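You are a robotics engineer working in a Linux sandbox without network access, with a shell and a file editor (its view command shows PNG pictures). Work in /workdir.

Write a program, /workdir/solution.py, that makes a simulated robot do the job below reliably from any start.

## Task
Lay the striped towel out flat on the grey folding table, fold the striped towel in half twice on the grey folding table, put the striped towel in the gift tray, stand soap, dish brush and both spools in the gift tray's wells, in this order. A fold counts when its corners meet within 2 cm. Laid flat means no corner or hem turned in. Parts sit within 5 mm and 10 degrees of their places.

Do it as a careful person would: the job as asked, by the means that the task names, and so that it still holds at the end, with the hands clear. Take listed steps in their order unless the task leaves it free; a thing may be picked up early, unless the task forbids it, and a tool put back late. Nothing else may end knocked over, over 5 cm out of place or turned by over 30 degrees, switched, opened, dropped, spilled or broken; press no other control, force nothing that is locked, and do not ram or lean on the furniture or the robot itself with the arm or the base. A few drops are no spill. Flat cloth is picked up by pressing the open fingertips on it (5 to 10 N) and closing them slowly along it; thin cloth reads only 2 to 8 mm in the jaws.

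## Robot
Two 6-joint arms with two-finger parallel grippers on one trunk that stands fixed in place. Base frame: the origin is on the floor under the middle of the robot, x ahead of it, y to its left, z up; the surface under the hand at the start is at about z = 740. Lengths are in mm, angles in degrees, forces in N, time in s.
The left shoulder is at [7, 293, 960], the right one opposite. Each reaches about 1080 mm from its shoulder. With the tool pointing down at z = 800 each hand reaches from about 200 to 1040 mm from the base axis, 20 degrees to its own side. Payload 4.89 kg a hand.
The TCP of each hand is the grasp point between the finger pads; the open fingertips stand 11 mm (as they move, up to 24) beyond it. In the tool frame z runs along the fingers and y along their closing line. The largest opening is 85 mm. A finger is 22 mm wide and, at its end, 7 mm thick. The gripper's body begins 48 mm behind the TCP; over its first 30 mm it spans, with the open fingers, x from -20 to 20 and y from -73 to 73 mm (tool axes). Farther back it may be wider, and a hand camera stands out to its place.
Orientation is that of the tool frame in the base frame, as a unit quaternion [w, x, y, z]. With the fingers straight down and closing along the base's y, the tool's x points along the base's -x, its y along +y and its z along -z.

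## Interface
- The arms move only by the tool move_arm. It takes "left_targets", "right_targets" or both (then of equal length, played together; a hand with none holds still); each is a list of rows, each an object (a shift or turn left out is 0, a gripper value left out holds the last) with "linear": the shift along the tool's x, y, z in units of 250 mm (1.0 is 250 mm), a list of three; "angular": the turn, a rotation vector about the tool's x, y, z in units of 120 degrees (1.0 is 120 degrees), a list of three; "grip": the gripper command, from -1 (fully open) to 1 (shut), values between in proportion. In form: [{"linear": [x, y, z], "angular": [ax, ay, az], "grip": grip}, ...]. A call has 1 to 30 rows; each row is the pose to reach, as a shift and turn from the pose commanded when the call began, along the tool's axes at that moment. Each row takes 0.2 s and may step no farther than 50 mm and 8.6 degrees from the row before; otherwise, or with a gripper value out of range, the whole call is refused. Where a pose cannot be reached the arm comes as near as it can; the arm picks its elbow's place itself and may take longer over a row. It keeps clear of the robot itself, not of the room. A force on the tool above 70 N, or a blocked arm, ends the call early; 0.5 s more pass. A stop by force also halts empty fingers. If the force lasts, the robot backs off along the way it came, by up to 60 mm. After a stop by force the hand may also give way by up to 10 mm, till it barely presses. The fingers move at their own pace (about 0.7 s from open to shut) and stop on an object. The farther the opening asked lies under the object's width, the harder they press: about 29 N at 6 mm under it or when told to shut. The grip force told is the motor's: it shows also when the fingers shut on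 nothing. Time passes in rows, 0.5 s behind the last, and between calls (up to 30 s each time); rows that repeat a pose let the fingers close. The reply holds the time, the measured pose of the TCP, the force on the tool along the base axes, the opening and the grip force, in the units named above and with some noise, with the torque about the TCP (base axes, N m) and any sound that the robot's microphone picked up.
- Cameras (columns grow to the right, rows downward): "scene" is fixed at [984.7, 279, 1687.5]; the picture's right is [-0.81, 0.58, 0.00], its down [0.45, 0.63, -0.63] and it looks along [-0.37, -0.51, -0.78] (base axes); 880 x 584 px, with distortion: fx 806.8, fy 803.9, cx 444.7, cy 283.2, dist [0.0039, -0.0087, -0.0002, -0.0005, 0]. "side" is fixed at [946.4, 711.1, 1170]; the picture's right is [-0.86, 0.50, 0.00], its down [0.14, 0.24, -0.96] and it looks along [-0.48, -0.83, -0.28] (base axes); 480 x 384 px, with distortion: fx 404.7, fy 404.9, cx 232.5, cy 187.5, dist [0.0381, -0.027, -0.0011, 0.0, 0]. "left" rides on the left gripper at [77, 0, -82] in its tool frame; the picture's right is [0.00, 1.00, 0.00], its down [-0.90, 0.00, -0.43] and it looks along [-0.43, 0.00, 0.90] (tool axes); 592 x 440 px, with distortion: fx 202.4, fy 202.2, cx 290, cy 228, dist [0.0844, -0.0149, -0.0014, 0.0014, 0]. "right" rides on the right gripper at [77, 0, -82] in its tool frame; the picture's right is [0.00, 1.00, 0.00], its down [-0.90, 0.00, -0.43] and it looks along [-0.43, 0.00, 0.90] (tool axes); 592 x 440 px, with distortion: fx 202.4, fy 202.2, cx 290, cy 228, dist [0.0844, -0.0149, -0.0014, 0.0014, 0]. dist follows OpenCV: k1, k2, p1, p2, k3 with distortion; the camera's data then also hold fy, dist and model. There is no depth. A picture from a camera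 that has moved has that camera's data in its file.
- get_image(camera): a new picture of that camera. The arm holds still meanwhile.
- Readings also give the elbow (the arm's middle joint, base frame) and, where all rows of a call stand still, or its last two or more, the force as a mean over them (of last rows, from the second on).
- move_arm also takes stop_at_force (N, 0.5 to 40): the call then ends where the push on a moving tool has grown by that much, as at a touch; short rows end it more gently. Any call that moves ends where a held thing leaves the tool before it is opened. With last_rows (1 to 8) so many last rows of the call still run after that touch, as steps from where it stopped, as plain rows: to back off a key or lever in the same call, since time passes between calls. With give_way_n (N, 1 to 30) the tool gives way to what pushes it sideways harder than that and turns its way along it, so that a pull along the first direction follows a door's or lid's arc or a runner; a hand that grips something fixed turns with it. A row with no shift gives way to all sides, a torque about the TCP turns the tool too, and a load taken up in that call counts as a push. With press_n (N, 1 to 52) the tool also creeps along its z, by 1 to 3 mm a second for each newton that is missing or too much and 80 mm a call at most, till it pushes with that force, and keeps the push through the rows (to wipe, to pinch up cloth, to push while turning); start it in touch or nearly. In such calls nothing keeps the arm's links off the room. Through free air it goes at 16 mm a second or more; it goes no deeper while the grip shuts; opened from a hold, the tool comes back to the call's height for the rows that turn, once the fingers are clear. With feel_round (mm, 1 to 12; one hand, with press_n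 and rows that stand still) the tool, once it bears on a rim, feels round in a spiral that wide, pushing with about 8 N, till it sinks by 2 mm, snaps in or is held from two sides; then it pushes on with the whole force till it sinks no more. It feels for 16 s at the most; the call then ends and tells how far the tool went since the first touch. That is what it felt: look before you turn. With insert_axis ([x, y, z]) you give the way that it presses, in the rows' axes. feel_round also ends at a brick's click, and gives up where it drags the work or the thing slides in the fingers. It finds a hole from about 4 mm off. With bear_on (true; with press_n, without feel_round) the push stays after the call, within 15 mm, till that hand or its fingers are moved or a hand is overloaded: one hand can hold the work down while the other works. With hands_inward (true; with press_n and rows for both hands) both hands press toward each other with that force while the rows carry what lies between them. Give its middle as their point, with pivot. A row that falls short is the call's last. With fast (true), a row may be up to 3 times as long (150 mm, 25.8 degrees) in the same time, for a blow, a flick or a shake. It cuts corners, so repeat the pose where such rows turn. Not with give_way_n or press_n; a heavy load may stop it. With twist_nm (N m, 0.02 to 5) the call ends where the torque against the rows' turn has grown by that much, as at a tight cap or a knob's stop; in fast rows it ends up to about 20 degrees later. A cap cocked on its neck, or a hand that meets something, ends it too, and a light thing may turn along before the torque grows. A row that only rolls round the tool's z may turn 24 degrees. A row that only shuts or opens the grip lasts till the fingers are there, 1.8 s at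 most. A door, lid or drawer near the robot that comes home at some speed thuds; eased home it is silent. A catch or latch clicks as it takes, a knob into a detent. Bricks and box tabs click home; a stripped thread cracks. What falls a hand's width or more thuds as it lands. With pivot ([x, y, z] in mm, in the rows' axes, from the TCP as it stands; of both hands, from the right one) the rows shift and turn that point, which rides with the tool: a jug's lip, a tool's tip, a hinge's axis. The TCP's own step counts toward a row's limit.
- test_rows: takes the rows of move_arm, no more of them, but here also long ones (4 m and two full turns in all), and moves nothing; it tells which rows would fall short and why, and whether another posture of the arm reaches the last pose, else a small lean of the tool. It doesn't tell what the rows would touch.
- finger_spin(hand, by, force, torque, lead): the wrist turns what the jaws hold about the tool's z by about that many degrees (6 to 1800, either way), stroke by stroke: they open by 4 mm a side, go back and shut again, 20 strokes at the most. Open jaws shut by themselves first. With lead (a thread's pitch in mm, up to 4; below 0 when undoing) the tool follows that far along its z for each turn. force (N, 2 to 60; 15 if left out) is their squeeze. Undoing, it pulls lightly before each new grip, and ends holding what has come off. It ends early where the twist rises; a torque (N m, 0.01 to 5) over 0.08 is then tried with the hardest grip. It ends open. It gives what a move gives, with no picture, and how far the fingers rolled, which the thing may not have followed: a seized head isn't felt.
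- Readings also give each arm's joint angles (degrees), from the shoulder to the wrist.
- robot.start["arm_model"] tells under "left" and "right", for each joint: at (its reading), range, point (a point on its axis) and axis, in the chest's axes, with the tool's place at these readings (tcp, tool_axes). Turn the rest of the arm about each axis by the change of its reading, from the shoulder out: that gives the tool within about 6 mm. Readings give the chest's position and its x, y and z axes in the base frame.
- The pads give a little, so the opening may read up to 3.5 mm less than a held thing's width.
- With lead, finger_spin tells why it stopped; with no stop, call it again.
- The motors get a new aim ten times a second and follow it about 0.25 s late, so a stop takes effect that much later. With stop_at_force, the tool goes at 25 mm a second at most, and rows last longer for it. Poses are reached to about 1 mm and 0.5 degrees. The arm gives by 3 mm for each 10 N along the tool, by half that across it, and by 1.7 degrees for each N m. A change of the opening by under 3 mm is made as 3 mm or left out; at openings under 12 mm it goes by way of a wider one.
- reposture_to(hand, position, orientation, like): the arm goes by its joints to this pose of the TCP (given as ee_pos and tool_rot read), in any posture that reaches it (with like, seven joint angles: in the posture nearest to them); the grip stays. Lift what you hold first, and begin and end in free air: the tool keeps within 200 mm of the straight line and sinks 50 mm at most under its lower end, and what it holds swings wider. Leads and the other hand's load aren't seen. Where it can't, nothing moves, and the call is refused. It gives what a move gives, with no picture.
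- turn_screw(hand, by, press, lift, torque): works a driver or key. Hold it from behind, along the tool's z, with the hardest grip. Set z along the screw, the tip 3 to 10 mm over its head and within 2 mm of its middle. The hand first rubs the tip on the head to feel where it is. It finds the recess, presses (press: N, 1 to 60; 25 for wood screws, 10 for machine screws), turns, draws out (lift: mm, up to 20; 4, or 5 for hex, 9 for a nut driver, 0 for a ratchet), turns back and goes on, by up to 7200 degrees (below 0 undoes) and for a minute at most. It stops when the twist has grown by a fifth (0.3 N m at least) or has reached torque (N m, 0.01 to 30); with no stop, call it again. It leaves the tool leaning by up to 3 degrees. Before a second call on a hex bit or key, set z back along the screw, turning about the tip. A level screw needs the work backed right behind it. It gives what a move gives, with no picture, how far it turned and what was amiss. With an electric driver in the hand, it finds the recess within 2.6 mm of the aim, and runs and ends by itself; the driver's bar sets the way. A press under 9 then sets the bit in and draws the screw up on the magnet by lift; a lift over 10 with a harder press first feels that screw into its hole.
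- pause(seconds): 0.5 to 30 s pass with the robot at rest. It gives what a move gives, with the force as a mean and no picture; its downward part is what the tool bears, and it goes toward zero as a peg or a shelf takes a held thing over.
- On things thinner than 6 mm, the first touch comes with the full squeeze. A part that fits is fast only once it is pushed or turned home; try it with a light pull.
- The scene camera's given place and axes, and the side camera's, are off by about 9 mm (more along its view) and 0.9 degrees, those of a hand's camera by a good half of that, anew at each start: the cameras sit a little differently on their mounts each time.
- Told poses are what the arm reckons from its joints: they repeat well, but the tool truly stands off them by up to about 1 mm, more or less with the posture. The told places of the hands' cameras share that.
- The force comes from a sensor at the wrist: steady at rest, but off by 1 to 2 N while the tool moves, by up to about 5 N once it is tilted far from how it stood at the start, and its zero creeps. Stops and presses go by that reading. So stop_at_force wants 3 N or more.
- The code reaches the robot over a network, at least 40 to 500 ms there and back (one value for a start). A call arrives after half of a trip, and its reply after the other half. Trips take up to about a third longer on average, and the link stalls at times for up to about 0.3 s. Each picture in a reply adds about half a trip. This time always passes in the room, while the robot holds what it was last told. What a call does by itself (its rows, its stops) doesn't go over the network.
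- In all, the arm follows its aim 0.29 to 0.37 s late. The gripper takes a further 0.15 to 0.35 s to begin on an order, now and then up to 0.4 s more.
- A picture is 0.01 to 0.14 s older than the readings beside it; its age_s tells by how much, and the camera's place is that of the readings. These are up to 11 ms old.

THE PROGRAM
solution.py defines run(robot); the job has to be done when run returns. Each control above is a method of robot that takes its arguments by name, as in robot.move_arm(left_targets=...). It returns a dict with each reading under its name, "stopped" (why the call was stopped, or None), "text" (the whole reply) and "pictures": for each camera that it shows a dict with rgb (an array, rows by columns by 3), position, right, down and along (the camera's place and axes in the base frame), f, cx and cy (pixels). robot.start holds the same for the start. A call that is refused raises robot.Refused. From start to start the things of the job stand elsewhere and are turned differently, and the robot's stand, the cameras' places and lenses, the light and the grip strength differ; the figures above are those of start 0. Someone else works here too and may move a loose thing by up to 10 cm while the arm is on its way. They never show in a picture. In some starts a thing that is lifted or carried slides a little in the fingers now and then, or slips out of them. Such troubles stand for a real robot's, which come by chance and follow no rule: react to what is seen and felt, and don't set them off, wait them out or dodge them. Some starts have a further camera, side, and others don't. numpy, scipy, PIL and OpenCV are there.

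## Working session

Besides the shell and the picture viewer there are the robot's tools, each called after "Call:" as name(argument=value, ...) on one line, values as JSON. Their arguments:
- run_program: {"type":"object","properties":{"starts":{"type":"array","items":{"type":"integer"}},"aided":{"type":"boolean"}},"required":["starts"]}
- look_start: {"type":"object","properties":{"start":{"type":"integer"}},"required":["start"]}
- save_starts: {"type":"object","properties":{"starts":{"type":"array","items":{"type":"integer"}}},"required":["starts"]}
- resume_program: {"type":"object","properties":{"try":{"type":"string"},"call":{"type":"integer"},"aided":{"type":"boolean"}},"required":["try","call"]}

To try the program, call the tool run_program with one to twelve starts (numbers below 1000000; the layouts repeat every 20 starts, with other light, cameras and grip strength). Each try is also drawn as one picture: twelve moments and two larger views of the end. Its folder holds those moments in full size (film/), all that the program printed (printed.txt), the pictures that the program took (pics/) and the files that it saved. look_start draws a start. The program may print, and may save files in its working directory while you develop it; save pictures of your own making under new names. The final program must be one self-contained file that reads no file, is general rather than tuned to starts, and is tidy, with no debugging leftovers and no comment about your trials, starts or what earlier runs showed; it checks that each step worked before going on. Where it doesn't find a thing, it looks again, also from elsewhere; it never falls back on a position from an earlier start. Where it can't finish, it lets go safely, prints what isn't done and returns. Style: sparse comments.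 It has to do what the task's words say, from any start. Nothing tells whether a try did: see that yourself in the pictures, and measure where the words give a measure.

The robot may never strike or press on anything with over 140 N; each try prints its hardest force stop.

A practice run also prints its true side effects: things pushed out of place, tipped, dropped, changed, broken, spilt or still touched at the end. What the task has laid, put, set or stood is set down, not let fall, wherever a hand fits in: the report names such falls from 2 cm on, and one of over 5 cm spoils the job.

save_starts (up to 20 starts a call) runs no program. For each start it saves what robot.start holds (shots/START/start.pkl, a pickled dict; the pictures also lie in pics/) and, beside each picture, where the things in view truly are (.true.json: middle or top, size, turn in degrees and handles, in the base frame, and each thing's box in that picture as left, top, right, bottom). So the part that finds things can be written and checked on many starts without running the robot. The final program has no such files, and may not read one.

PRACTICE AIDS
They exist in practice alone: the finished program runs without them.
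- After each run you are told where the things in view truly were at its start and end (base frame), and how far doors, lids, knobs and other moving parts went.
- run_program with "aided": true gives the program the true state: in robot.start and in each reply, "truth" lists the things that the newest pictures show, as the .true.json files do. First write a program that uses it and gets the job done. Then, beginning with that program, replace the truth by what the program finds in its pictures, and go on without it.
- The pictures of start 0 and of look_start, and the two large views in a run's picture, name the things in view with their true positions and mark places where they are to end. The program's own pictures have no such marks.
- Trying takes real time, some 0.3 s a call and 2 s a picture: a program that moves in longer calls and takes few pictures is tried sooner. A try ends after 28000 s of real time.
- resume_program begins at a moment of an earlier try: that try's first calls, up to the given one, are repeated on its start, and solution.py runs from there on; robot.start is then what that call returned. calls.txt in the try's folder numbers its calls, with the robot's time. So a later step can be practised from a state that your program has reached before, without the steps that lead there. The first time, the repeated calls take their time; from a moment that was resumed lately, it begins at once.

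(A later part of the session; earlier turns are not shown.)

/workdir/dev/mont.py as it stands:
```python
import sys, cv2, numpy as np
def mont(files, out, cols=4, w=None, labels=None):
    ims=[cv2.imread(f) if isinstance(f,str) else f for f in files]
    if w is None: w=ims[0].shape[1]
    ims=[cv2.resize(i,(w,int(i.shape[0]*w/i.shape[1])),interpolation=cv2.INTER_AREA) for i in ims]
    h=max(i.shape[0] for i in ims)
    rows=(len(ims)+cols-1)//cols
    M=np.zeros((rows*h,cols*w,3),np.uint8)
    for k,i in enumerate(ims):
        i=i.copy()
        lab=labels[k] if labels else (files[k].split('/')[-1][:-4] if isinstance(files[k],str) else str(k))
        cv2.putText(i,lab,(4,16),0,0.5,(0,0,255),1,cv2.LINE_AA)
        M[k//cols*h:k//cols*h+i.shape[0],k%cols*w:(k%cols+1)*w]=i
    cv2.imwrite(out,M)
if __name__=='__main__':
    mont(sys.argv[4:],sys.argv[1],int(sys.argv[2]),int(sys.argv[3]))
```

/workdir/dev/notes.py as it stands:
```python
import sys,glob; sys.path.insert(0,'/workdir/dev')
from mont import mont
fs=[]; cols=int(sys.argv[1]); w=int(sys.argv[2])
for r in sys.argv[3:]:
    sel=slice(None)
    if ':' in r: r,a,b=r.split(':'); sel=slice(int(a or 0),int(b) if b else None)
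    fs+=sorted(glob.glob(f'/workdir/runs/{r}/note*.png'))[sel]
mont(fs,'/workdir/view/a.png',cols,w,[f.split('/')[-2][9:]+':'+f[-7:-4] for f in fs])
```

Call:
run_program(starts=[0,1,3,4,6,7,8,10,11,12], aided=true)

```text
start 0: the program crashed; ended at 305 s after 166 calls; force stops 0; side effects: none; picture: runs/031_start0/film.png
truly, at the start (base frame, mm): striped towel middle [558.0, -14.0, 760.0], its own corners [[542.0, 93.0, 741.0], [626.0, -5.0, 741.0], [462.0, -39.0, 741.0], [627.0, 32.0, 744.0]], 19% lying open; grey folding table top [688.0, 53.0, 740.0], turned -90.0 degrees; gift tray top [508.0, -312.0, 745.0], turned -90.0 degrees; round soap middle [530.0, -500.0, 757.0], turned -119.0 degrees; dish brush middle [845.0, -483.0, 771.0], turned 74.0 degrees; yarn spool middle [667.0, -540.0, 765.0], turned -45.0 degrees; yarn spool middle [865.0, -356.0, 765.0], turned -21.0 degrees; gift tray middle [542.0, -312.0, 752.0], turned -90.0 degrees
truly, at the end (base frame, mm): striped towel middle [582.0, 76.0, 752.0], its own corners [[596.0, 166.0, 741.0], [645.0, 163.0, 741.0], [580.0, 162.0, 741.0], [593.0, 170.0, 742.0]], 21% lying open; grey folding table top [688.0, 53.0, 740.0], turned -90.0 degrees; gift tray top [508.0, -312.0, 745.0], turned -90.0 degrees; round soap middle [530.0, -500.0, 757.0], turned -119.0 degrees; dish brush middle [845.0, -483.0, 771.0], turned 74.0 degrees; yarn spool middle [667.0, -540.0, 765.0], turned -45.0 degrees; yarn spool middle [865.0, -356.0, 765.0], turned -21.0 degrees; gift tray middle [542.0, -312.0, 752.0], turned -90.0 degrees; yellow baby jumper middle [878.0, 429.0, 765.0], its own corners (two of the hem, then the upper outer ends) [[836.0, 500.0, 742.0], [943.0, 319.0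, 745.0], [929.0, 458.0, 744.0], [920.0, 457.0, 741.0]], the middle of its top edge [915.0, 486.0, 755.0], 21% lying open
truly, parts that move: right window handle turns from 0 (shut) to 90 (open) degrees: 0 at the start, 0 to 0 on the way, 0 at the end
FLAT 194
F1 size [195. 266.] ang 90 true [[-6,3,1],[-3,-3,3],[0,-269,4],[0,-265,1]] hem -4.5/0.94 -4.0/0.93 max 272
F2 size [196.1 120.7] ang 89 true [[-7,2,2],[-6,-12,9],[-5,-7,1],[-8,-2,1]] hem -11.0/0.74 -10.0/0.89 max 16
Traceback (most recent call last):
  File "solution.py", line 1109, in run
    pack = job.see_pack(TABLE + 15, bay); packlog(job, pack, "TRAY", 112)
                                          ~~~~~~~^^^^^^^^^^^^^^^^^^^^^^^^
  File "solution.py", line 1086, in packlog
    C = tw(job.rig, tag); U = np.c_[C[:, :2] @ pack.along - pack.high[0], C[:, :2] @ pack.across - pack.high[1], C[:, 2] - 740]
                                               ^^^^^^^^^^
AttributeError: 'NoneType' object has no attribute 'along'

start 1: the program ran to its end; ended at 366 s after 169 calls; force stops 0; side effects: none; picture: runs/031_start1/film.png
truly, at the start (base frame, mm): striped towel middle [583.0, 37.0, 765.0], its own corners [[544.0, 165.0, 741.0], [637.0, 73.0, 741.0], [491.0, -15.0, 760.0], [664.0, 56.0, 741.0]], 21% lying open; grey folding table top [738.0, 103.0, 740.0], turned -90.0 degrees; gift tray top [558.0, -262.0, 745.0], turned -90.0 degrees; round soap middle [782.0, -384.0, 757.0], turned -3.0 degrees; dish brush middle [697.0, -489.0, 771.0], turned 167.0 degrees; yarn spool middle [510.0, -518.0, 765.0], turned 41.0 degrees; yarn spool middle [568.0, -479.0, 765.0], turned 11.0 degrees; gift tray middle [592.0, -262.0, 752.0], turned -90.0 degrees
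truly, at the end (base frame, mm): striped towel middle [567.0, -260.0, 751.0], its own corners [[629.0, -158.0, 746.0], [639.0, -167.0, 746.0], [640.0, -178.0, 749.0], [614.0, -168.0, 755.0]], 26% lying open; grey folding table top [738.0, 103.0, 740.0], turned -90.0 degrees; gift tray top [555.0, -262.0, 745.0], turned -90.0 degrees; round soap middle [782.0, -384.0, 757.0], turned -3.0 degrees; dish brush middle [697.0, -489.0, 771.0], turned 167.0 degrees; yarn spool middle [510.0, -518.0, 765.0], turned 41.0 degrees; yarn spool middle [568.0, -479.0, 765.0], turned 11.0 degrees; gift tray middle [589.0, -262.0, 752.0], turned -90.0 degrees
FLAT 238
F1 size [195.9 267. ] ang 90 true [[-1,-268,8],[-3,-265,6],[-5,0,1],[0,-2,4]] hem -2.0/0.93 -2.0/0.93 max 268
F2 size [197. 119.] ang 90 true [[6,-8,1],[0,0,1],[-10,3,5],[-1,-13,7]] hem -13.0/0.95 -13.0/0.93 max 20
TRAY size [199.  128.4] ang 90 true [[5,-9,6],[-4,1,6],[-15,2,9],[-5,-24,15]] hem -23.0/0.56 -28.0/0.57 max 28

start 3: the program ran to its end; ended at 505 s after 235 calls; force stops 0; side effects: none; picture: runs/031_start3/film.png
truly, at the start (base frame, mm): striped towel middle [665.0, 2.0, 764.0], its own corners [[622.0, 120.0, 741.0], [712.0, 42.0, 741.0], [582.0, -105.0, 763.0], [713.0, 42.0, 743.0]], 25% lying open; grey folding table top [788.0, 103.0, 740.0], turned -90.0 degrees; gift tray top [608.0, -262.0, 745.0], turned -90.0 degrees; round soap middle [809.0, -458.0, 757.0], turned 72.0 degrees; dish brush middle [586.0, -489.0, 771.0], turned -163.0 degrees; yarn spool middle [507.0, -483.0, 765.0], turned -162.0 degrees; yarn spool middle [728.0, -487.0, 765.0], turned -148.0 degrees; gift tray middle [642.0, -262.0, 752.0], turned -90.0 degrees
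truly, at the end (base frame, mm): striped towel middle [754.0, -252.0, 771.0], its own corners [[758.0, -194.0, 748.0], [703.0, -185.0, 746.0], [759.0, -153.0, 761.0], [749.0, -166.0, 754.0]], 16% lying open; grey folding table top [788.0, 103.0, 740.0], turned -90.0 degrees; gift tray top [608.0, -262.0, 745.0], turned -90.0 degrees; round soap middle [809.0, -458.0, 757.0], turned 72.0 degrees; dish brush middle [586.0, -489.0, 771.0], turned -163.0 degrees; yarn spool middle [507.0, -483.0, 765.0], turned -162.0 degrees; yarn spool middle [728.0, -487.0, 765.0], turned -148.0 degrees; gift tray middle [642.0, -262.0, 752.0], turned -90.0 degrees
FLAT 380
F1 size [196. 269.] ang 89 true [[-6,-273,3],[-2,-264,2],[-1,2,5],[1,-8,1]] hem 2.0/0.94 1.0/0.93 max 275
F2 size [204.8 136. ] ang 90 true [[-29,6,1],[-20,-16,1],[0,-20,5],[-7,-18,1]] hem -19.0/0.87 -18.5/0.74 max 39
TRAY size [188.8  60.1] ang 100 true [[-23,-15,8],[-5,-67,6],[17,-7,21],[6,-19,14]] hem -14.0/0.56 -2.0/0.60 max 66

start 4: the program ran to its end; ended at 941 s after 480 calls; force stops 0; side effects: none; picture: runs/031_start4/film.png
truly, at the start (base frame, mm): striped towel middle [488.0, 21.0, 760.0], its own corners [[451.0, 143.0, 741.0], [535.0, 72.0, 741.0], [397.0, -31.0, 762.0], [589.0, 65.0, 741.0]], 27% lying open; grey folding table top [688.0, 103.0, 740.0], turned -90.0 degrees; gift tray top [508.0, -262.0, 745.0], turned -90.0 degrees; round soap middle [761.0, -429.0, 757.0], turned 94.0 degrees; dish brush middle [665.0, -501.0, 771.0], turned 72.0 degrees; yarn spool middle [390.0, -474.0, 765.0], turned 177.0 degrees; yarn spool middle [509.0, -494.0, 765.0], turned 98.0 degrees; gift tray middle [542.0, -262.0, 752.0], turned -90.0 degrees
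truly, at the end (base frame, mm): striped towel middle [558.0, 124.0, 742.0], its own corners [[424.0, 323.0, 746.0], [427.0, -68.0, 750.0], [691.0, -74.0, 742.0], [648.0, 285.0, 741.0]], 97% lying open; grey folding table top [688.0, 103.0, 740.0], turned -90.0 degrees; gift tray top [508.0, -262.0, 745.0], turned -90.0 degrees; round soap middle [761.0, -429.0, 757.0], turned 94.0 degrees; dish brush middle [665.0, -501.0, 771.0], turned 72.0 degrees; yarn spool middle [390.0, -474.0, 765.0], turned 177.0 degrees; yarn spool middle [509.0, -494.0, 765.0], turned 98.0 degrees; gift tray middle [542.0, -262.0, 752.0], turned -90.0 degrees; folded baby jumper middle [524.0, 651.0, 777.0], turned -89.0 degrees; folded baby jumper middle [523.0, 655.0, 802.0], turned -90.0 degrees; folded baby jumper middle [528.0, 655.0, 752.0], turned -91.0 degrees
the towel could not be laid flat

start 6: the program ran to its end; ended at 339 s after 176 calls; force stops 0; side effects: none; picture: runs/031_start6/film.png
truly, at the start (base frame, mm): striped towel middle [473.0, 77.0, 766.0], its own corners [[435.0, 194.0, 741.0], [527.0, 121.0, 741.0], [378.0, -21.0, 753.0], [488.0, 140.0, 786.0]], 21% lying open; grey folding table top [688.0, 103.0, 740.0], turned -90.0 degrees; gift tray top [508.0, -262.0, 745.0], turned -90.0 degrees; round soap middle [685.0, -524.0, 757.0], turned 175.0 degrees; dish brush middle [557.0, -495.0, 771.0], turned 165.0 degrees; yarn spool middle [425.0, -516.0, 765.0], turned 87.0 degrees; yarn spool middle [372.0, -435.0, 765.0], turned -117.0 degrees; gift tray middle [542.0, -262.0, 752.0], turned -90.0 degrees
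truly, at the end (base frame, mm): striped towel middle [509.0, -263.0, 752.0], its own corners [[560.0, -161.0, 746.0], [576.0, -167.0, 746.0], [565.0, -169.0, 749.0], [561.0, -177.0, 752.0]], 25% lying open; grey folding table top [688.0, 103.0, 740.0], turned -90.0 degrees; gift tray top [506.0, -262.0, 745.0], turned -90.0 degrees; round soap middle [685.0, -524.0, 757.0], turned 175.0 degrees; dish brush middle [557.0, -495.0, 771.0], turned 165.0 degrees; yarn spool middle [425.0, -516.0, 765.0], turned 87.0 degrees; yarn spool middle [372.0, -435.0, 765.0], turned -117.0 degrees; gift tray middle [540.0, -262.0, 752.0], turned -90.0 degrees
FLAT 208
F1 size [194. 264.] ang 90 true [[0,-266,5],[-1,-267,1],[-2,1,1],[-1,-1,4]] hem 0.0/0.95 0.0/0.90 max 268
F2 size [198. 124.] ang 90 true [[6,-20,1],[-5,-2,1],[-5,-14,5],[-8,-19,8]] hem -17.5/0.94 -18.0/0.91 max 21
TRAY size [197. 124.] ang 90 true [[6,-25,6],[0,-9,6],[-2,-20,9],[-10,-24,12]] hem -24.5/0.59 -24.0/0.51 max 19

start 7: the program ran to its end; ended at 687 s after 368 calls; force stops 1, the hardest at 96 N; side effects: none; picture: runs/031_start7/film.png
truly, at the start (base frame, mm): striped towel middle [447.0, 17.0, 761.0], its own corners [[352.0, 93.0, 741.0], [469.0, 75.0, 741.0], [401.0, -38.0, 755.0], [473.0, 103.0, 742.0]], 24% lying open; grey folding table top [638.0, 53.0, 740.0], turned -90.0 degrees; gift tray top [458.0, -312.0, 745.0], turned -90.0 degrees; round soap middle [598.0, -587.0, 757.0], turned -42.0 degrees; dish brush middle [496.0, -564.0, 771.0], turned 122.0 degrees; yarn spool middle [387.0, -500.0, 765.0], turned -5.0 degrees; yarn spool middle [768.0, -408.0, 765.0], turned 103.0 degrees; gift tray middle [492.0, -312.0, 752.0], turned -90.0 degrees
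truly, at the end (base frame, mm): striped towel middle [736.0, 54.0, 742.0], its own corners [[873.0, -144.0, 750.0], [857.0, 252.0, 744.0], [602.0, 244.0, 751.0], [622.0, -123.0, 754.0]], 97% lying open; grey folding table top [638.0, 53.0, 740.0], turned -90.0 degrees; gift tray top [458.0, -312.0, 745.0], turned -90.0 degrees; round soap middle [598.0, -587.0, 757.0], turned -42.0 degrees; dish brush middle [496.0, -564.0, 771.0], turned 122.0 degrees; yarn spool middle [387.0, -500.0, 765.0], turned -5.0 degrees; yarn spool middle [768.0, -408.0, 765.0], turned 103.0 degrees; yellow baby jumper middle [828.0, 429.0, 765.0], its own corners (two of the hem, then the upper outer ends) [[786.0, 500.0, 742.0], [893.0, 319.0, 745.0], [879.0, 458.0, 744.0], [870.0, 457.0, 741.0]], the middle of its top edge [865.0, 486.0, 755.0], 21% lying open
truly, parts that move: right window handle turns from 0 (shut) to 90 (open) degrees: 0 at the start, 0 to 0 on the way, 0 at the end
a move ended early (stopped in row 6 (right hand): the force on the tool passed its limit at 96 N (the readings are from after the stop); the commanded pose is now the measured one)

start 8: the program ran to its end; ended at 644 s after 337 calls; force stops 0; side effects: none; picture: runs/031_start8/film.png
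truly, at the start (base frame, mm): striped towel middle [596.0, 103.0, 760.0], its own corners [[502.0, 185.0, 741.0], [617.0, 165.0, 741.0], [560.0, 25.0, 741.0], [629.0, 169.0, 742.0]], 25% lying open; grey folding table top [738.0, 103.0, 740.0], turned -90.0 degrees; gift tray top [558.0, -262.0, 745.0], turned -90.0 degrees; round soap middle [700.0, -461.0, 757.0], turned 89.0 degrees; dish brush middle [625.0, -488.0, 771.0], turned 24.0 degrees; yarn spool middle [537.0, -507.0, 765.0], turned 150.0 degrees; yarn spool middle [459.0, -421.0, 765.0], turned 4.0 degrees; gift tray middle [592.0, -262.0, 752.0], turned -90.0 degrees
truly, at the end (base frame, mm): striped towel middle [560.0, -264.0, 751.0], its own corners [[607.0, -161.0, 750.0], [627.0, -171.0, 754.0], [627.0, -179.0, 752.0], [611.0, -175.0, 763.0]], 26% lying open; grey folding table top [738.0, 103.0, 740.0], turned -90.0 degrees; gift tray top [554.0, -262.0, 745.0], turned -90.0 degrees; round soap middle [700.0, -461.0, 757.0], turned 89.0 degrees; dish brush middle [625.0, -488.0, 771.0], turned 24.0 degrees; yarn spool middle [537.0, -507.0, 765.0], turned 150.0 degrees; yarn spool middle [459.0, -421.0, 765.0], turned 4.0 degrees; gift tray middle [588.0, -262.0, 752.0], turned -90.0 degrees
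FLAT 523
F1 size [195. 264.] ang 90 true [[0,-265,2],[0,-264,1],[-7,1,1],[-3,-6,13]] hem 0.0/0.91 0.0/0.95 max 266
F2 size [197. 117.] ang 90 true [[4,-15,5],[-4,2,9],[-11,-1,8],[-8,-15,20]] hem -11.0/0.95 -11.0/0.93 max 21
TRAY size [198.9 119.7] ang 89 true [[6,-23,10],[-4,-3,14],[-12,-2,12],[-8,-18,23]] hem -13.0/0.62 -15.5/0.46 max 27

start 10: the program ran to its end; ended at 31 s after 20 calls; force stops 0; side effects: none; picture: runs/031_start10/film.png
truly, at the start (base frame, mm): striped towel middle [679.0, 23.0, 763.0], its own corners [[588.0, 102.0, 741.0], [705.0, 79.0, 741.0], [634.0, -40.0, 750.0], [679.0, 105.0, 749.0]], 24% lying open; grey folding table top [788.0, 103.0, 740.0], turned -90.0 degrees; gift tray top [608.0, -262.0, 745.0], turned -90.0 degrees; round soap middle [721.0, -455.0, 757.0], turned -1.0 degrees; dish brush middle [634.0, -451.0, 771.0], turned 141.0 degrees; yarn spool middle [475.0, -424.0, 765.0], turned 78.0 degrees; yarn spool middle [817.0, -415.0, 765.0], turned 93.0 degrees; gift tray middle [642.0, -262.0, 752.0], turned -90.0 degrees
truly, at the end (base frame, mm): striped towel middle [679.0, 23.0, 763.0], its own corners [[588.0, 102.0, 741.0], [705.0, 79.0, 741.0], [634.0, -40.0, 750.0], [679.0, 105.0, 749.0]], 24% lying open; grey folding table top [788.0, 103.0, 740.0], turned -90.0 degrees; gift tray top [608.0, -262.0, 745.0], turned -90.0 degrees; round soap middle [721.0, -455.0, 757.0], turned -1.0 degrees; dish brush middle [634.0, -451.0, 771.0], turned 141.0 degrees; yarn spool middle [475.0, -424.0, 765.0], turned 78.0 degrees; yarn spool middle [817.0, -415.0, 765.0], turned 93.0 degrees; gift tray middle [642.0, -262.0, 752.0], turned -90.0 degrees; yellow baby jumper middle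 [978.0, 479.0, 765.0], its own corners (two of the hem, then the upper outer ends) [[937.0, 550.0, 742.0], [1044.0, 368.0, 745.0], [1029.0, 508.0, 744.0], [1021.0, 507.0, 741.0]], the middle of its top edge [1015.0, 535.0, 755.0], 21% lying open
no part of the towel can be reached

start 11: the program ran to its end; ended at 449 s after 225 calls; force stops 0; side effects: none; picture: runs/031_start11/film.png
truly, at the start (base frame, mm): striped towel middle [518.0, 6.0, 762.0], its own corners [[488.0, 132.0, 741.0], [568.0, 45.0, 741.0], [446.0, -28.0, 750.0], [547.0, 80.0, 774.0]], 25% lying open; grey folding table top [688.0, 103.0, 740.0], turned -90.0 degrees; gift tray top [508.0, -262.0, 745.0], turned -90.0 degrees; round soap middle [736.0, -474.0, 757.0], turned -164.0 degrees; dish brush middle [518.0, -532.0, 771.0], turned -169.0 degrees; yarn spool middle [383.0, -456.0, 765.0], turned 178.0 degrees; yarn spool middle [502.0, -453.0, 765.0], turned -135.0 degrees; gift tray middle [542.0, -262.0, 752.0], turned -90.0 degrees
truly, at the end (base frame, mm): striped towel middle [511.0, -262.0, 752.0], its own corners [[576.0, -166.0, 747.0], [573.0, -167.0, 746.0], [565.0, -167.0, 755.0], [564.0, -171.0, 752.0]], 24% lying open; grey folding table top [688.0, 103.0, 740.0], turned -90.0 degrees; gift tray top [505.0, -262.0, 745.0], turned -90.0 degrees; round soap middle [736.0, -474.0, 757.0], turned -164.0 degrees; dish brush middle [518.0, -532.0, 771.0], turned -169.0 degrees; yarn spool middle [383.0, -456.0, 765.0], turned 178.0 degrees; yarn spool middle [502.0, -453.0, 765.0], turned -135.0 degrees; gift tray middle [539.0, -262.0, 752.0], turned -90.0 degrees
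FLAT 322
F1 size [194. 264.] ang 90 true [[-1,-266,1],[-5,-264,14],[0,0,3],[-3,1,1]] hem 0.0/0.95 0.5/0.92 max 267
F2 size [194.2 117.9] ang 90 true [[1,-1,2],[1,-9,1],[1,-13,7],[-6,-12,6]] hem -12.0/0.93 -12.0/0.95 max 14
TRAY size [197.3 116.8] ang 88 true [[-1,-5,7],[-2,-8,6],[-2,-16,15],[-6,-17,12]] hem -16.5/0.58 -13.5/0.58 max 14

start 12: the program ran to its end; ended at 356 s after 190 calls; force stops 0; side effects: none; picture: runs/031_start12/film.png
truly, at the start (base frame, mm): striped towel middle [501.0, -56.0, 761.0], its own corners [[408.0, 29.0, 741.0], [539.0, 2.0, 741.0], [439.0, -143.0, 742.0], [522.0, 18.0, 744.0]], 22% lying open; grey folding table top [738.0, 53.0, 740.0], turned -90.0 degrees; gift tray top [558.0, -312.0, 745.0], turned -90.0 degrees; round soap middle [745.0, -512.0, 757.0], turned -103.0 degrees; dish brush middle [447.0, -489.0, 771.0], turned 93.0 degrees; yarn spool middle [525.0, -550.0, 765.0], turned -8.0 degrees; yarn spool middle [859.0, -541.0, 765.0], turned -146.0 degrees; gift tray middle [592.0, -312.0, 752.0], turned -90.0 degrees
truly, at the end (base frame, mm): striped towel middle [727.0, -308.0, 757.0], its own corners [[684.0, -204.0, 746.0], [704.0, -221.0, 746.0], [720.0, -218.0, 741.0], [774.0, -217.0, 741.0]], 20% lying open; grey folding table top [738.0, 53.0, 740.0], turned -90.0 degrees; gift tray top [558.0, -312.0, 745.0], turned -90.0 degrees; round soap middle [745.0, -512.0, 757.0], turned -103.0 degrees; dish brush middle [447.0, -489.0, 771.0], turned 93.0 degrees; yarn spool middle [525.0, -550.0, 765.0], turned -8.0 degrees; yarn spool middle [859.0, -541.0, 765.0], turned -146.0 degrees; gift tray middle [592.0, -312.0, 752.0], turned -90.0 degrees; folded baby jumper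 middle [573.0, 605.0, 802.0], turned -90.0 degrees
FLAT 238
F1 size [194.8 265.7] ang 90 true [[0,-267,2],[-3,-266,1],[-4,1,1],[0,-1,6]] hem -1.0/0.92 -1.0/0.95 max 268
F2 size [197.2 118.3] ang 90 true [[4,-15,7],[-5,2,2],[-8,3,3],[-7,-10,12]] hem -11.5/0.96 -12.0/0.94 max 22
TRAY size [188.5  76.9] ang 85 true [[10,-79,6],[-5,-57,6],[0,-42,1],[6,12,1]] hem -26.0/0.45 -16.0/0.47 max 91
```

```bash
cd /workdir/runs && for s in 0 3 12; do echo "== $s"; grep -n -B2 -A7 "stow pinched" 031_start$s/log.txt | cut -c1-330; done; echo; tail -8 031_start7/log.txt | cut -c1-400; tail -8 031_start10/log.txt | cut -c1-300
```

```text
== 0
190-  [290.8|4.6s] {'hold': 7, 'press_n': 8} None l p[552.5 153.1 758.2] y-91 l[-1. -0.] f[1.5 2.  6.7] w74.0 r p[550.    3.8 756.6] y89 l[-0. -0.] f[ 1.  -1.1  7. ] w74.5
191-  [295.0|17.5s] {'press_n': 8} None l p[588.  151.8 767.6] y-91 l[-0.  0.] f[-3.8  1.  17.2] w6.8 r p[585.4   4.6 763.6] y89 l[ 0. -0.] f[-6.2 -1.1 24.1] w26.0
192:TOWEL 295s stow pinched [[664, 169, 742], [650, 171, 748], [655, 171, 741], [661, 168, 741]] open 0.17 top 781.0 sides [15.  9.  7.  3.] diag [ 9. 13.]
193-  [297.6|13.2s] {'pace': 25, 'hold': 3} fell short l p[589.  152.  905.6] y-91 l[0. 0.] f[ 0.8  0.3 -0.7] w6.5 r p[585.2   3.5 902.1] y89 l[0. 0.] f[ 0.   0.1 -0.8] w5.3
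194-SHORT clock: 297.6
195-left_ee_pos: [589.0, 152.0, 905.6]
196-left_tool_rot: [-0.002, 0.713, 0.702, -0.001]
197-left_f 
198-  [299.1|9.1s] {'pace': 35} None l p[587.4 152.  799.7] y-91 l[0. 0.] f[0.4 0.2 0.1] w6.5 r p[585.3   3.8 800.6] y89 l[0. 0.] f[ 0.2 -0.3  0. ] w5.3
199-  [300.7|5.7s] {} None l p[588.5 152.  800. ] y-91 l[0. 0.] f[0.2 0.8 0. ] w50.3 r p[585.2   3.6 799.6] y89 l[0. 0.] f[-0.1 -0.4 -0.3] w49.6
== 3
269-  [481.2|5.6s] {'hold': 7, 'press_n': 8} None l p[583.7 201.  757.9] y-90 l[-1.  0.] f[ 1.3 -0.8  7.5] w75.2 r p[584.3  42.1 756.8] y90 l[-1.  0.] f[ 1.3 -1.1  6.6] w74.8
270-  [484.1|11.3s] {'press_n': 8} None l p[618.8 200.8 763.5] y-90 l[0. 0.] f[-6.2 -0.4 21.4] w37.6 r p[619.4  43.1 766.9] y90 l[-0.  0.] f[-3.   0.4 17.4] w7.1
271:TOWEL 484s stow pinched [[712, 192, 741], [690, 202, 741], [686, 222, 745], [688, 215, 741]] open 0.18 top 791.0 sides [24. 21.  8. 33.] diag [40. 13.]
272-  [486.6|20.6s] {'pace': 25, 'hold': 3} None l p[619.  201.5 906.6] y-90 l[0. 0.] f[ 0.  -0.8 -0.9] w6.3 r p[620.4  41.7 905.8] y90 l[0. 0.] f[0.5 0.6 0.2] w6.3
273-  [490.2|28.3s] {'pace': 30, 'hold': 3} fell short l p[ 749.9 -166.9  905.3] y-90 l[-0.  0.] f[ 1.  -8.  -1.1] w6.3 r p[ 759.1 -338.8  905.6] y90 l[0. 0.] f[-0.8  8.9  0. ] w6.3
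274-SHORT clock: 490.2
275-left_ee_pos: [749.9, -166.9, 905.3]
276-left_tool_rot: [0.001, 0.707, 0.707, 0.0]
277-left_forc  0.0002, 1.0]]
278-  [491.9|13.0s] {'pace': 35} None l p[ 750.1 -166.8  800.6] y-90 l[-0.  0.] f[ 1.1 -8.1 -0.6] w6.3 r p[ 759.  -338.8  800.4] y90 l[0. 0.] f[0.1 6.9 1.2] w6.3
== 12
215-  [331.8|5.3s] {'hold': 7, 'press_n': 8} None l p[548.7 151.6 758.3] y-90 l[-1. -0.] f[0.2 0.1 6.4] w73.9 r p[549.    0.6 756.8] y90 l[-1.  0.] f[ 0.6 -0.6  6.1] w74.4
216-  [336.3|18.7s] {'press_n': 8} None l p[585.6 151.8 766.3] y-90 l[-0. -0.] f[-4.3  0.7 18.2] w15.2 r p[586.    1.1 766.5] y90 l[-1. -0.] f[ 0.   0.5 15.7] w7.3
217:TOWEL 336s stow pinched [[643, 181, 747], [660, 172, 742], [661, 169, 743], [647, 171, 751]] open 0.17 top 773.0 sides [20.  3. 16. 11.] diag [22. 16.]
218-  [339.7|14.1s] {'pace': 25, 'hold': 3} None l p[585.1 152.1 905.4] y-90 l[0. 0.] f[-0.4 -1.1 -0.8] w10.8 r p[586.9   1.  904.7] y90 l[0. 0.] f[-0.2  1.8 -0.6] w5.5
219-  [343.2|14.0s] {'pace': 30, 'hold': 3} fell short l p[ 701.7 -222.5  906. ] y-90 l[-0.  1.] f[  0.8 -15.6  -0.9] w10.8 r p[ 711.  -382.   905.4] y90 l[ 0. -1.] f[-1.6 16.6  0.2] w5.3
220-SHORT clock: 343.2
221-left_ee_pos: [701.7, -222.5, 906.0]
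222-left_tool_rot: [0.006, 0.708, 0.706, -0.001]
223-left_f , 1.0]]
224-  [344.7|7.7s] {'pace': 35} None l p[ 702.7 -222.8  800.8] y-90 l[-0.  1.] f[  0.2 -15.   -0.1] w10.8 r p[ 711.7 -382.7  799.6] y90 l[ 0. -1.] f[-1.2 14.6  0.2] w5.3

  [678.2|2.6s] {'hold': 3, 'press_n': 5} None l p[807.4 247.3 765.3] y-0 l[-0.  0.] f[-1.2  0.8  4. ] w0.0 r p[ 823.2 -130.9  764.8] y-0 l[ 0. -0.] f[0.8 0.5 3.5] w0.0
  [680.3|4.6s] {'pace': 8, 'hold': 1, 'press_n': 5} None l p[852.3 248.4 765.1] y-0 l[-0.  0.] f[-1.9 -2.4  5.3] w0.0 r p[ 867.9 -138.   764.6] y0 l[-0. -0.] f[-1.4  2.5  5.9] w0.0
  [681.4|1.8s] {'pace': 25} None l p[852.4 249.7 807. ] y-0 l[-0.  0.] f[-0.3  0.1 -1.1] w0.0 r p[ 868.3 -138.4  806.2] y0 l[-0. -0.] f[ 0.3  0.4 -0.6] w0.0
  [684.0|1.4s] {} None l p[653.7 246.5 822.4] y0 l[0. 0.] f[ 0.2 -0.1  0. ] w85.2 r p[ 667.8 -126.9  823.9] y0 l[0. 0.] f[0.6 0.1 0.1] w85.2
  look left 96 w85
  look right 97 w85
  [686.9|1.3s] {} stopped in row 6 (right hand): the force on the tool passed its limit at 96 N (the readings are from after the stop); the commanded pose is now the measured one l p[910.9 257.4 822.2] y0 l[ 0. -0.] f[-2.4  1.1  0. ] w85.2 r p[ 926.  -139.6  829.3] y-0 l[-4.  0.] f[-1.6  0.3  2.2] w85.2
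a move ended early (stopped in row 6 (right hand): the force on the tool passed its limit at 96 N (the readings are from after the stop); the commanded pose is now the measured one)
  look left 7 w85
  look right 8 w85
  [30.0|1.3s] {} None l p[ 675.8  246.  1008.6] y0 l[0. 0.] f[-0.1 -0.5  0.3] w85.2 r p[ 678.1    5.7 1009.6] y0 l[0. 0.] f[-0.4  0.2  0.6] w85.2
  look left 9 w85
  look right 10 w85
TOWEL 30s flatten 0 0.24 [[588, 102, 741], [705, 79, 741], [634, -40, 750], [679, 105, 749]] open 0.24 top 813.0 sides [119. 139. 152.  91.] diag [150.  38.]
   corners [([630.0, -71.0], 0, np.float64(0.82)), ([637.0, -40.0], 0, np.float64(0.8)), ([598.0, 63.0], 0, np.float64(0.66)), ([710.0, -90.0], 0, np.float64(0.61)), ([722.0, -60.0], 0, np.float64(0.6)), ([682.0, -87.0], 0, np.float64(0.56))]
no part of the towel can be reached
```

```bash
cd /workdir/runs && for s in 4 8; do echo "== $s"; grep TOWEL 031_start$s/log.txt | grep -v "corner pinch\|span" | sed -E 's/TOWEL //; s/\[\[.*\]\]//; s/top [0-9.]+//; s/ +/ /g; s/\. / /g' | cut -c1-150; done
```

```text
== 4
32s flatten 0 0.27 open 0.27 sides [110 173 216 159.] diag [183 54.]
60s trailing open 0.33 sides [241 120 196 183.] diag [314 81.]
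95s flatten 1 0.46 open 0.44 sides [380 173 256 209.] diag [459 179.]
104s pair [436.9 -81.3] [516 206.6] side 1 open 0.43 sides [348 169 208 218.] diag [423 157.]
131s flatten 2 0.70 open 0.67 sides [197 233 294 221.] diag [428 127.]
204s trailing open 0.38 sides [287 161 237 189.] diag [407 140.]
236s flatten 3 0.57 open 0.54 sides [373 245 322 206.] diag [470 168.]
265s trailing open 0.38 sides [330 127 299 171.] diag [444 176.]
298s flatten 4 0.57 open 0.54 sides [368 178 352 154.] diag [464 223.]
307s pair [448.8 -91.6] [574.6 212.6] side -1 open 0.49 sides [368 155 286 185.] diag [437 186.]
332s flatten 5 0.99 open 0.96 sides [378 260 342 239.] diag [474 397.]
338s smooth [33 -1 2 -2 37 10.] tucked [1, 3] open 0.96 sides [378 260 342 239.] diag [474 397.]
363s pair [418.1 -26.4] [436.8 355.1] side 1 open 0.91 sides [311 262 350 228.] diag [442 377.]
386s flatten 6 1.01 open 0.99 sides [391 265 354 234.] diag [479 414.]
395s pair [428.1 -68.8] [432.5 324.8] side 1 open 0.93 sides [320 260 358 229.] diag [446 387.]
417s flatten 7 1.01 open 0.98 sides [391 266 357 238.] diag [479 419.]
426s pair [426.2 -73 ] [424.2 318 ] side 1 open 0.93 sides [323 262 359 231.] diag [448 391.]
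449s flatten 8 1.01 open 0.99 sides [392 265 357 239.] diag [478 422.]
458s pair [428.4 -74.9] [423.6 316 ] side 1 open 0.93 sides [318 261 359 231.] diag [444 390.]
480s flatten 9 1.01 open 0.99 sides [390 266 356 238.] diag [479 419.]
489s pair [425.7 -72.3] [426 318.6] side 1 open 0.93 sides [321 260 358 231.] diag [447 389.]
511s flatten 10 1.01 open 0.99 sides [389 265 359 238.] diag [477 421.]
520s pair [426.5 -75.5] [424.5 314.7] side 1 open 0.93 sides [320 260 359 232.] diag [446 390.]
543s flatten 11 1.01 open 0.97 sides [391 263 352 236.] diag [476 415.]
551s pair [428.7 -65.9] [424 326.8] side 1 open 0.92 sides [321 260 358 228.] diag [448 385.]
574s flatten 12 1.02 open 1.0 sides [392 265 353 228.] diag [478 411.]
582s pair [426.8 -74.2] [429.8 319.8] side 1 open 0.94 sides [325 261 356 223.] diag [447 385.]
605s flatten 13 1.01 open 0.97 sides [390 265 355 238.] diag [478 417.]
614s pair [426.4 -71.9] [422.8 319.3] side 1 open 0.92 sides [320 261 359 230.] diag [447 387.]
637s flatten 14 1.02 open 0.97 sides [390 266 357 239.] diag [479 419.]
645s pair [423.9 -71.7] [422.8 319.4] side 1 open 0.92 sides [321 262 359 231.] diag [449 388.]
667s flatten 15 1.01 open 0.98 sides [390 266 355 239.] diag [479 418.]
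675s pair [427.6 -73.5] [422.3 317.1] side 1 open 0.93 sides [321 261 359 231.] diag [447 389.]
697s flatten 16 1.01 open 0.97 sides [390 264 354 238.] diag [479 414.]
706s pair [424 -68.7] [423.3 322.1] side 1 open 0.92 sides [321 261 358 230.] diag [448 387.]
729s flatten 17 1.01 open 0.98 sides [392 263 350 236.] diag [478 411.]
737s pair [428.1 -61.1] [426.8 331.5] side 1 open 0.93 sides [323 261 355 229.] diag [449 384.]
760s flatten 18 1.01 open 0.97 sides [390 265 356 239.] diag [479 418.]
768s pair [425 -72.6] [422.5 318 ] side 1 open 0.92 sides [322 261 358 231.] diag [448 389.]
791s flatten 19 1.01 open 0.98 sides [389 265 362 228.] diag [479 416.]
799s pair [426.7 -72.1] [424.1 318.2] side 1 open 0.93 sides [322 260 363 223.] diag [448 387.]
821s flatten 20 1.02 open 0.97 sides [391 265 361 229.] diag [479 417.]
829s pair [425.9 -71.6] [421 320.5] side 1 open 0.93 sides [323 262 364 223.] diag [450 387.]
851s flatten 21 1.01 open 0.97 sides [390 265 362 228.] diag [479 417.]
860s pair [425.7 -71.1] [423.5 319.9] side 1 open 0.93 sides [322 260 364 222.] diag [447 389.]
883s flatten 22 1.01 open 0.98 sides [389 265 362 228.] diag [477 417.]
891s pair [427 -74.1] [422.2 316.2] side 1 open 0.92 sides [320 260 365 220.] diag [446 387.]
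913s flatten 23 1.01 open 0.98 sides [391 265 363 228.] diag [479 418.]
921s pair [426.5 -71.3] [423.1 320.3] side 1 open 0.93 sides [324 261 365 221.] diag [448 389.]
== 8
29s flatten 0 0.25 open 0.25 sides [117 151 160 128.] diag [170 13.]
53s trailing open 0.29 sides [127 137 256 106.] diag [238 135.]
64s flatten 1 0.33 open 0.32 sides [126 113 244 105.] diag [221 132.]
90s trailing open 0.22 sides [172 117 281 44.] diag [240 216.]
122s flatten 2 0.61 open 0.6 sides [192 122 313 257.] diag [293 305.]
131s pair [581.2 331.8] [692.4 67.9] side -1 open 0.55 sides [157 121 305 257.] diag [258 302.]
158s flatten 3 0.74 open 0.73 sides [220 177 267 258.] diag [314 333.]
167s pair [723.8 266.7] [722 -21.9] side -1 open 0.67 sides [183 175 263 257.] diag [283 328.]
192s flatten 4 0.76 open 0.75 sides [302 192 261 263.] diag [393 324.]
201s pair [727.4 -38.3] [716.9 251.4] side -1 open 0.69 sides [253 196 274 259.] diag [372 318.]
227s flatten 5 0.77 open 0.76 sides [302 196 274 259.] diag [391 340.]
257s trailing open 0.4 sides [147 137 170 159.] diag [ 14 306.]
295s flatten 6 0.57 open 0.57 sides [221 190 329 253.] diag [ 84 347.]
306s pair [436.5 -29.2] [653.2 216.2] side 1 open 0.52 sides [222 181 289 249.] diag [ 60 322.]
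329s flatten 7 0.43 open 0.42 sides [182 175 374 236.] diag [157 409.]
352s trailing open 0.4 sides [245 138 344 61.] diag [345 237.]
389s flatten 8 0.47 open 0.46 sides [316 212 321 163.] diag [428 160.]
417s trailing open 0.28 sides [208 221 303 138.] diag [393 86.]
452s flatten 9 0.49 open 0.49 sides [335 193 354 198.] diag [443 183.]
461s pair [615.4 235.3] [468.8 -87.6] side -1 open 0.45 sides [333 159 289 202.] diag [415 155.]
488s flatten 10 0.97 open 0.95 sides [370 254 388 256.] diag [465 449.]
495s smooth [ 1 5 9 5 20 20.] tucked [] open 0.95 sides [370 254 388 256.] diag [465 449.]
510s smooth [-1 4 -2 2 1 5.] tucked [] open 0.98 sides [384 264 390 258.] diag [465 468.]
523s smooth [-0 1 -1 1 -1 0.] tucked [] open 0.99 sides [393 263 390 260.] diag [471 471.]
FLAT open 0.99 sides [393 263 390 260.] diag [471 471.]
536s pinched open 0.91 sides [361 264 358 261.] diag [447 444.]
541s hanging open 0.06 sides [ 17 258 24 255.] diag [260 255.]
545s laid open 0.5 sides [ 1 265 14 259.] diag [266 258.]
F1 open 0.51 sides [ 1 265 14 259.] diag [266 258.]
581s pinched open 0.39 sides [ 1 195 11 192.] diag [196 191.]
584s hanging open 0.07 sides [10 8 20 27.] diag [ 9 24.]
588s laid open 0.24 sides [19 7 18 19.] diag [19 20.]
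F2 open 0.28 sides [19 8 19 19.] diag [21 21.]
619s stow pinched open 0.19 sides [18 7 18 19.] diag [18 21.]
TRAY open 0.26 sides [23 8 20 20.] diag [27 19.]
```

```bash
cd /workdir && python3 dev/notes.py 5 300 031_start4:0:10 031_start8:0:15; grep -c . runs/031_start7/log.txt; grep "smooth\|flatten" runs/031_start7/log.txt | sed -E 's/TOWEL //; s/\[\[.*\]\]//; s/top [0-9.]+//; s/ +/ /g; s/\. / /g' | cut -c1-120 | tail -22
```

```text
434
34s flatten 0 0.26 open 0.24 sides [118 133 159 121.] diag [141 28.]
62s flatten 1 0.26 open 0.25 sides [131 134 167 144.] diag [150 33.]
103s flatten 2 0.41 open 0.38 sides [278 115 331 63.] diag [385 228.]
166s flatten 3 0.49 open 0.46 sides [326 239 337 197.] diag [469 136.]
266s flatten 4 0.61 open 0.59 sides [350 256 352 176.] diag [186 438.]
298s flatten 5 0.97 open 0.95 sides [386 262 383 217.] diag [457 447.]
332s flatten 6 0.99 open 0.95 sides [384 255 375 248.] diag [466 444.]
337s smooth [10 2 8 6 19 6.] tucked [1] open 0.95 sides [384 255 375 248.] diag [466 444.]
352s smooth [ 6 -3 -2 0 7 -0.] tucked [1] open 0.99 sides [391 264 379 253.] diag [473 454.]
366s smooth [ 8 -4 -2 -0 5 -5.] tucked [1] open 0.99 sides [395 264 378 254.] diag [473 456.]
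403s flatten 7 1.01 open 0.99 sides [392 263 387 252.] diag [473 461.]
410s smooth [-2 -3 -0 2 2 -1.] tucked [1] open 0.99 sides [392 263 387 252.] diag [473 461.]
427s smooth [ 2 -5 -2 0 2 -5.] tucked [1] open 0.99 sides [395 264 384 256.] diag [474 462.]
443s smooth [ 3 -5 -2 0 2 -6.] tucked [1] open 1.0 sides [396 265 383 255.] diag [474 463.]
458s smooth [ 3 -3 -2 1 1 -5.] tucked [1] open 0.98 sides [396 265 383 254.] diag [473 463.]
527s flatten 8 0.48 open 0.46 sides [351 213 355 198.] diag [469 176.]
587s flatten 9 0.46 open 0.43 sides [372 175 356 174.] diag [467 219.]
619s flatten 10 0.98 open 0.95 sides [392 251 369 253.] diag [473 440.]
625s smooth [18 -4 8 0 24 -1.] tucked [1] open 0.95 sides [392 251 369 253.] diag [473 440.]
640s smooth [18 -5 5 0 21 -4.] tucked [1] open 0.96 sides [394 253 368 253.] diag [473 442.]
655s smooth [18 -5 4 0 19 -5.] tucked [1] open 0.96 sides [395 255 367 252.] diag [473 442.]
671s smooth [19 -5 3 1 20 -5.] tucked [1] open 0.97 sides [395 255 368 252.] diag [473 442.]
```

View /workdir/view/a.png

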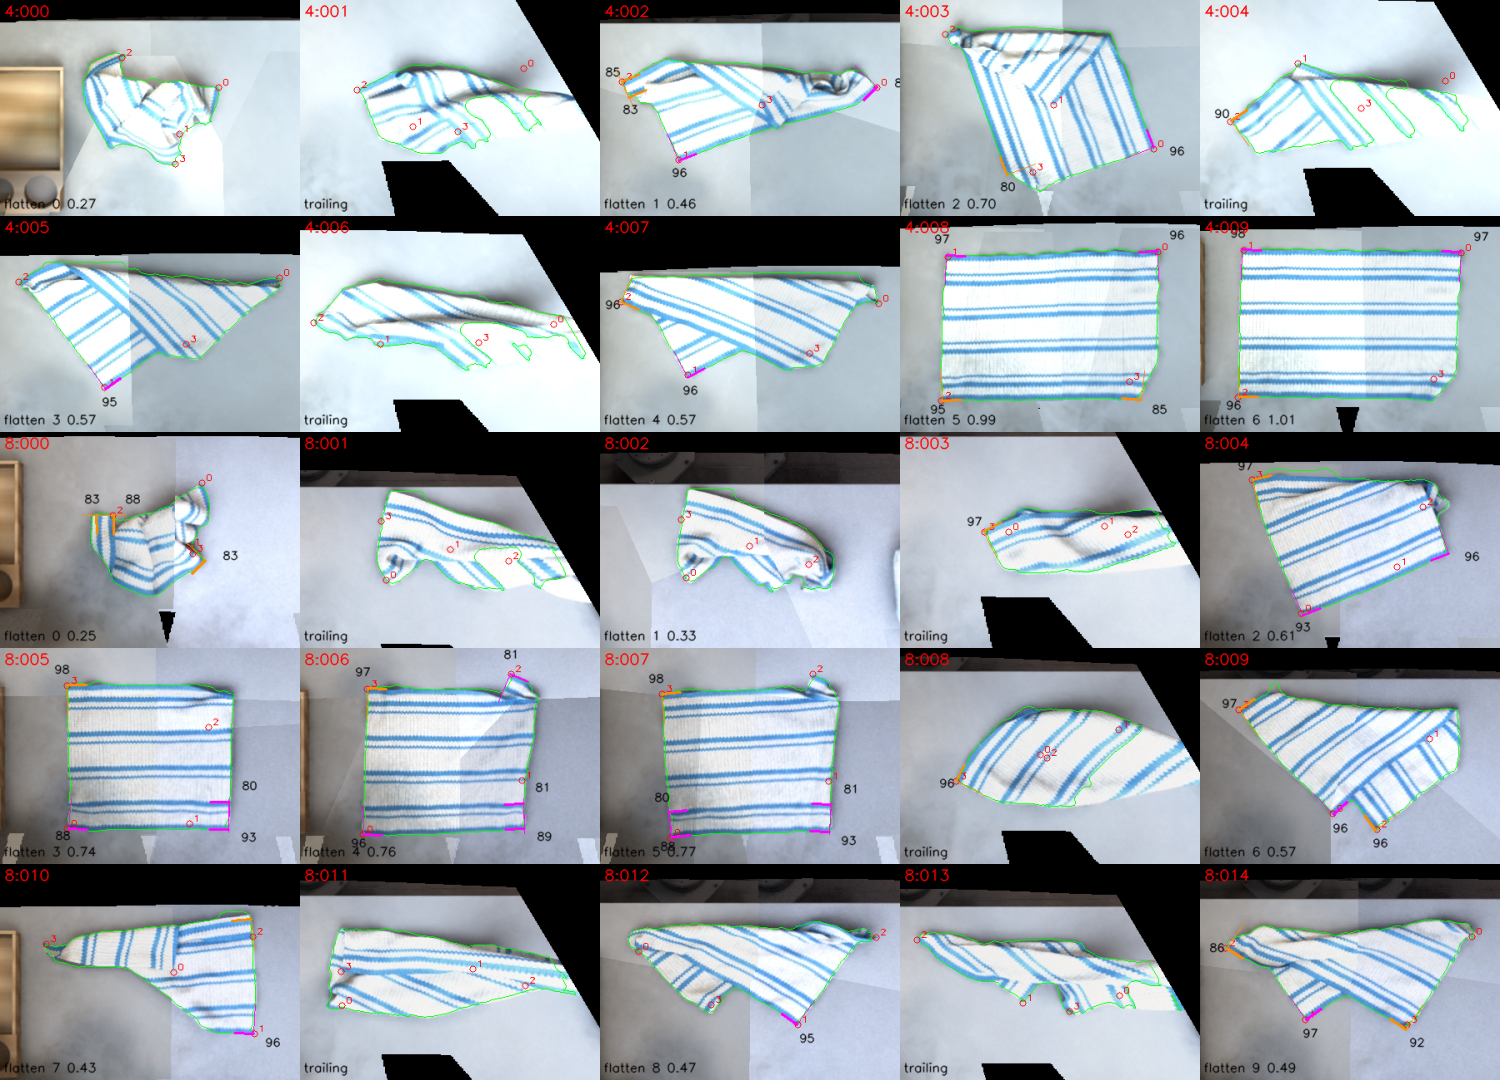

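```bash
cd /workdir && grep "TOWEL" runs/031_start4/log.txt | sed -n 14,32p | sed -E 's/TOWEL //; s/top [0-9.]+//; s/ +/ /g; s/\. / /g; s/, /,/g' | cut -c1-190; ls runs/031_start4/film; grep -n "get_image" runs/031_start4/calls.txt | sed -n 24,34p
```

```text
204s trailing [[501,440,844],[469,174,742],[574,52,744],[550,288,743]] open 0.38 sides [287 161 237 189.] diag [407 140.]
218s span 398 [[541,357,1019],[574,72,850],[543,-55,998],[568,199,871]] open 0.14 sides [333 197 285 218.] diag [413 129.]
236s flatten 3 0.57 [[430,416,741],[629,100,741],[438,-54,745],[550,248,741]] open 0.54 sides [373 245 322 206.] diag [470 168.]
252s corner pinch 9 3.1 [[435,400,744],[627,106,741],[427,-39,745],[552,258,741]] open 0.55 sides [351 247 322 184.] diag [439 169.]
265s trailing [[520,470,842],[557,158,741],[517,37,742],[554,334,744]] open 0.38 sides [330 127 299 171.] diag [444 176.]
279s span 397 [[560,384,1004],[530,59,847],[573,-55,1009],[560,253,865]] open 0.19 sides [362 203 340 191.] diag [439 197.]
298s flatten 4 0.57 [[451,372,741],[581,28,741],[449,-92,741],[542,248,741]] open 0.54 sides [368 178 352 154.] diag [464 223.]
307s pair [448.8 -91.6] [574.6 212.6] side -1 [[451,372,741],[581,28,741],[457,-65,741],[538,209,741]] open 0.49 sides [368 155 286 185.] diag [437 186.]
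312s span 257 [[562,316,793],[533,-32,813],[570,-26,1001],[561,223,979]] open 0.18 sides [350 192 250 208.] diag [400 306.]
332s flatten 5 0.99 [[437,353,748],[446,-25,753],[705,-38,742],[670,302,741]] open 0.96 sides [378 260 342 239.] diag [474 397.]
338s smooth [33 -1 2 -2 37 10.] tucked [1,3] [[437,353,748],[446,-25,753],[705,-38,742],[670,302,741]] open 0.96 sides [378 260 342 239.] diag [474 397.]
363s pair [418.1 -26.4] [436.8 355.1] side 1 [[436,317,750],[424,6,746],[679,-52,742],[663,298,741]] open 0.91 sides [311 262 350 228.] diag [442 377.]
368s span 286 [[548,286,1003],[554,-24,994],[566,-79,800],[544,302,804]] open 0.18 sides [310 202 382 200.] diag [418 377.]
386s flatten 6 1.01 [[433,325,746],[429,-66,750],[694,-77,742],[662,276,741]] open 0.99 sides [391 265 354 234.] diag [479 414.]
395s pair [428.1 -68.8] [432.5 324.8] side 1 [[430,286,753],[431,-34,748],[687,-78,742],[659,279,741]] open 0.93 sides [320 260 358 229.] diag [446 387.]
399s span 285 [[546,288,1003],[553,-28,995],[595,-69,805],[540,285,817]] open 0.2 sides [316 199 358 186.] diag [411 360.]
417s flatten 7 1.01 [[425,320,746],[427,-71,750],[693,-77,742],[659,278,741]] open 0.98 sides [391 266 357 238.] diag [479 419.]
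426s pair [426.2 -73 ] [424.2 318 ] side 1 [[424,283,749],[428,-40,747],[687,-80,742],[655,278,741]] open 0.93 sides [323 262 359 231.] diag [448 391.]
430s span 286 [[548,291,1004],[554,-25,993],[573,-73,797],[544,290,818]] open 0.18 sides [316 203 365 186.] diag [419 360.]
00_0s.png
01_47s.png
02_75s.png
03_113s.png
04_166s.png
05_240s.png
06_302s.png
07_420s.png
08_582s.png
09_758s.png
10_842s.png
11_941s.png
72:72 131.6 s get_image
100:100 204.4 s get_image
115:115 236.2 s get_image
116:116 236.3 s get_image
124:124 264.9 s get_image
139:139 298.0 s get_image
140:140 298.1 s get_image
155:155 330.7 s get_image
156:156 330.8 s get_image
158:158 332.1 s get_image
159:159 332.2 s get_image
```

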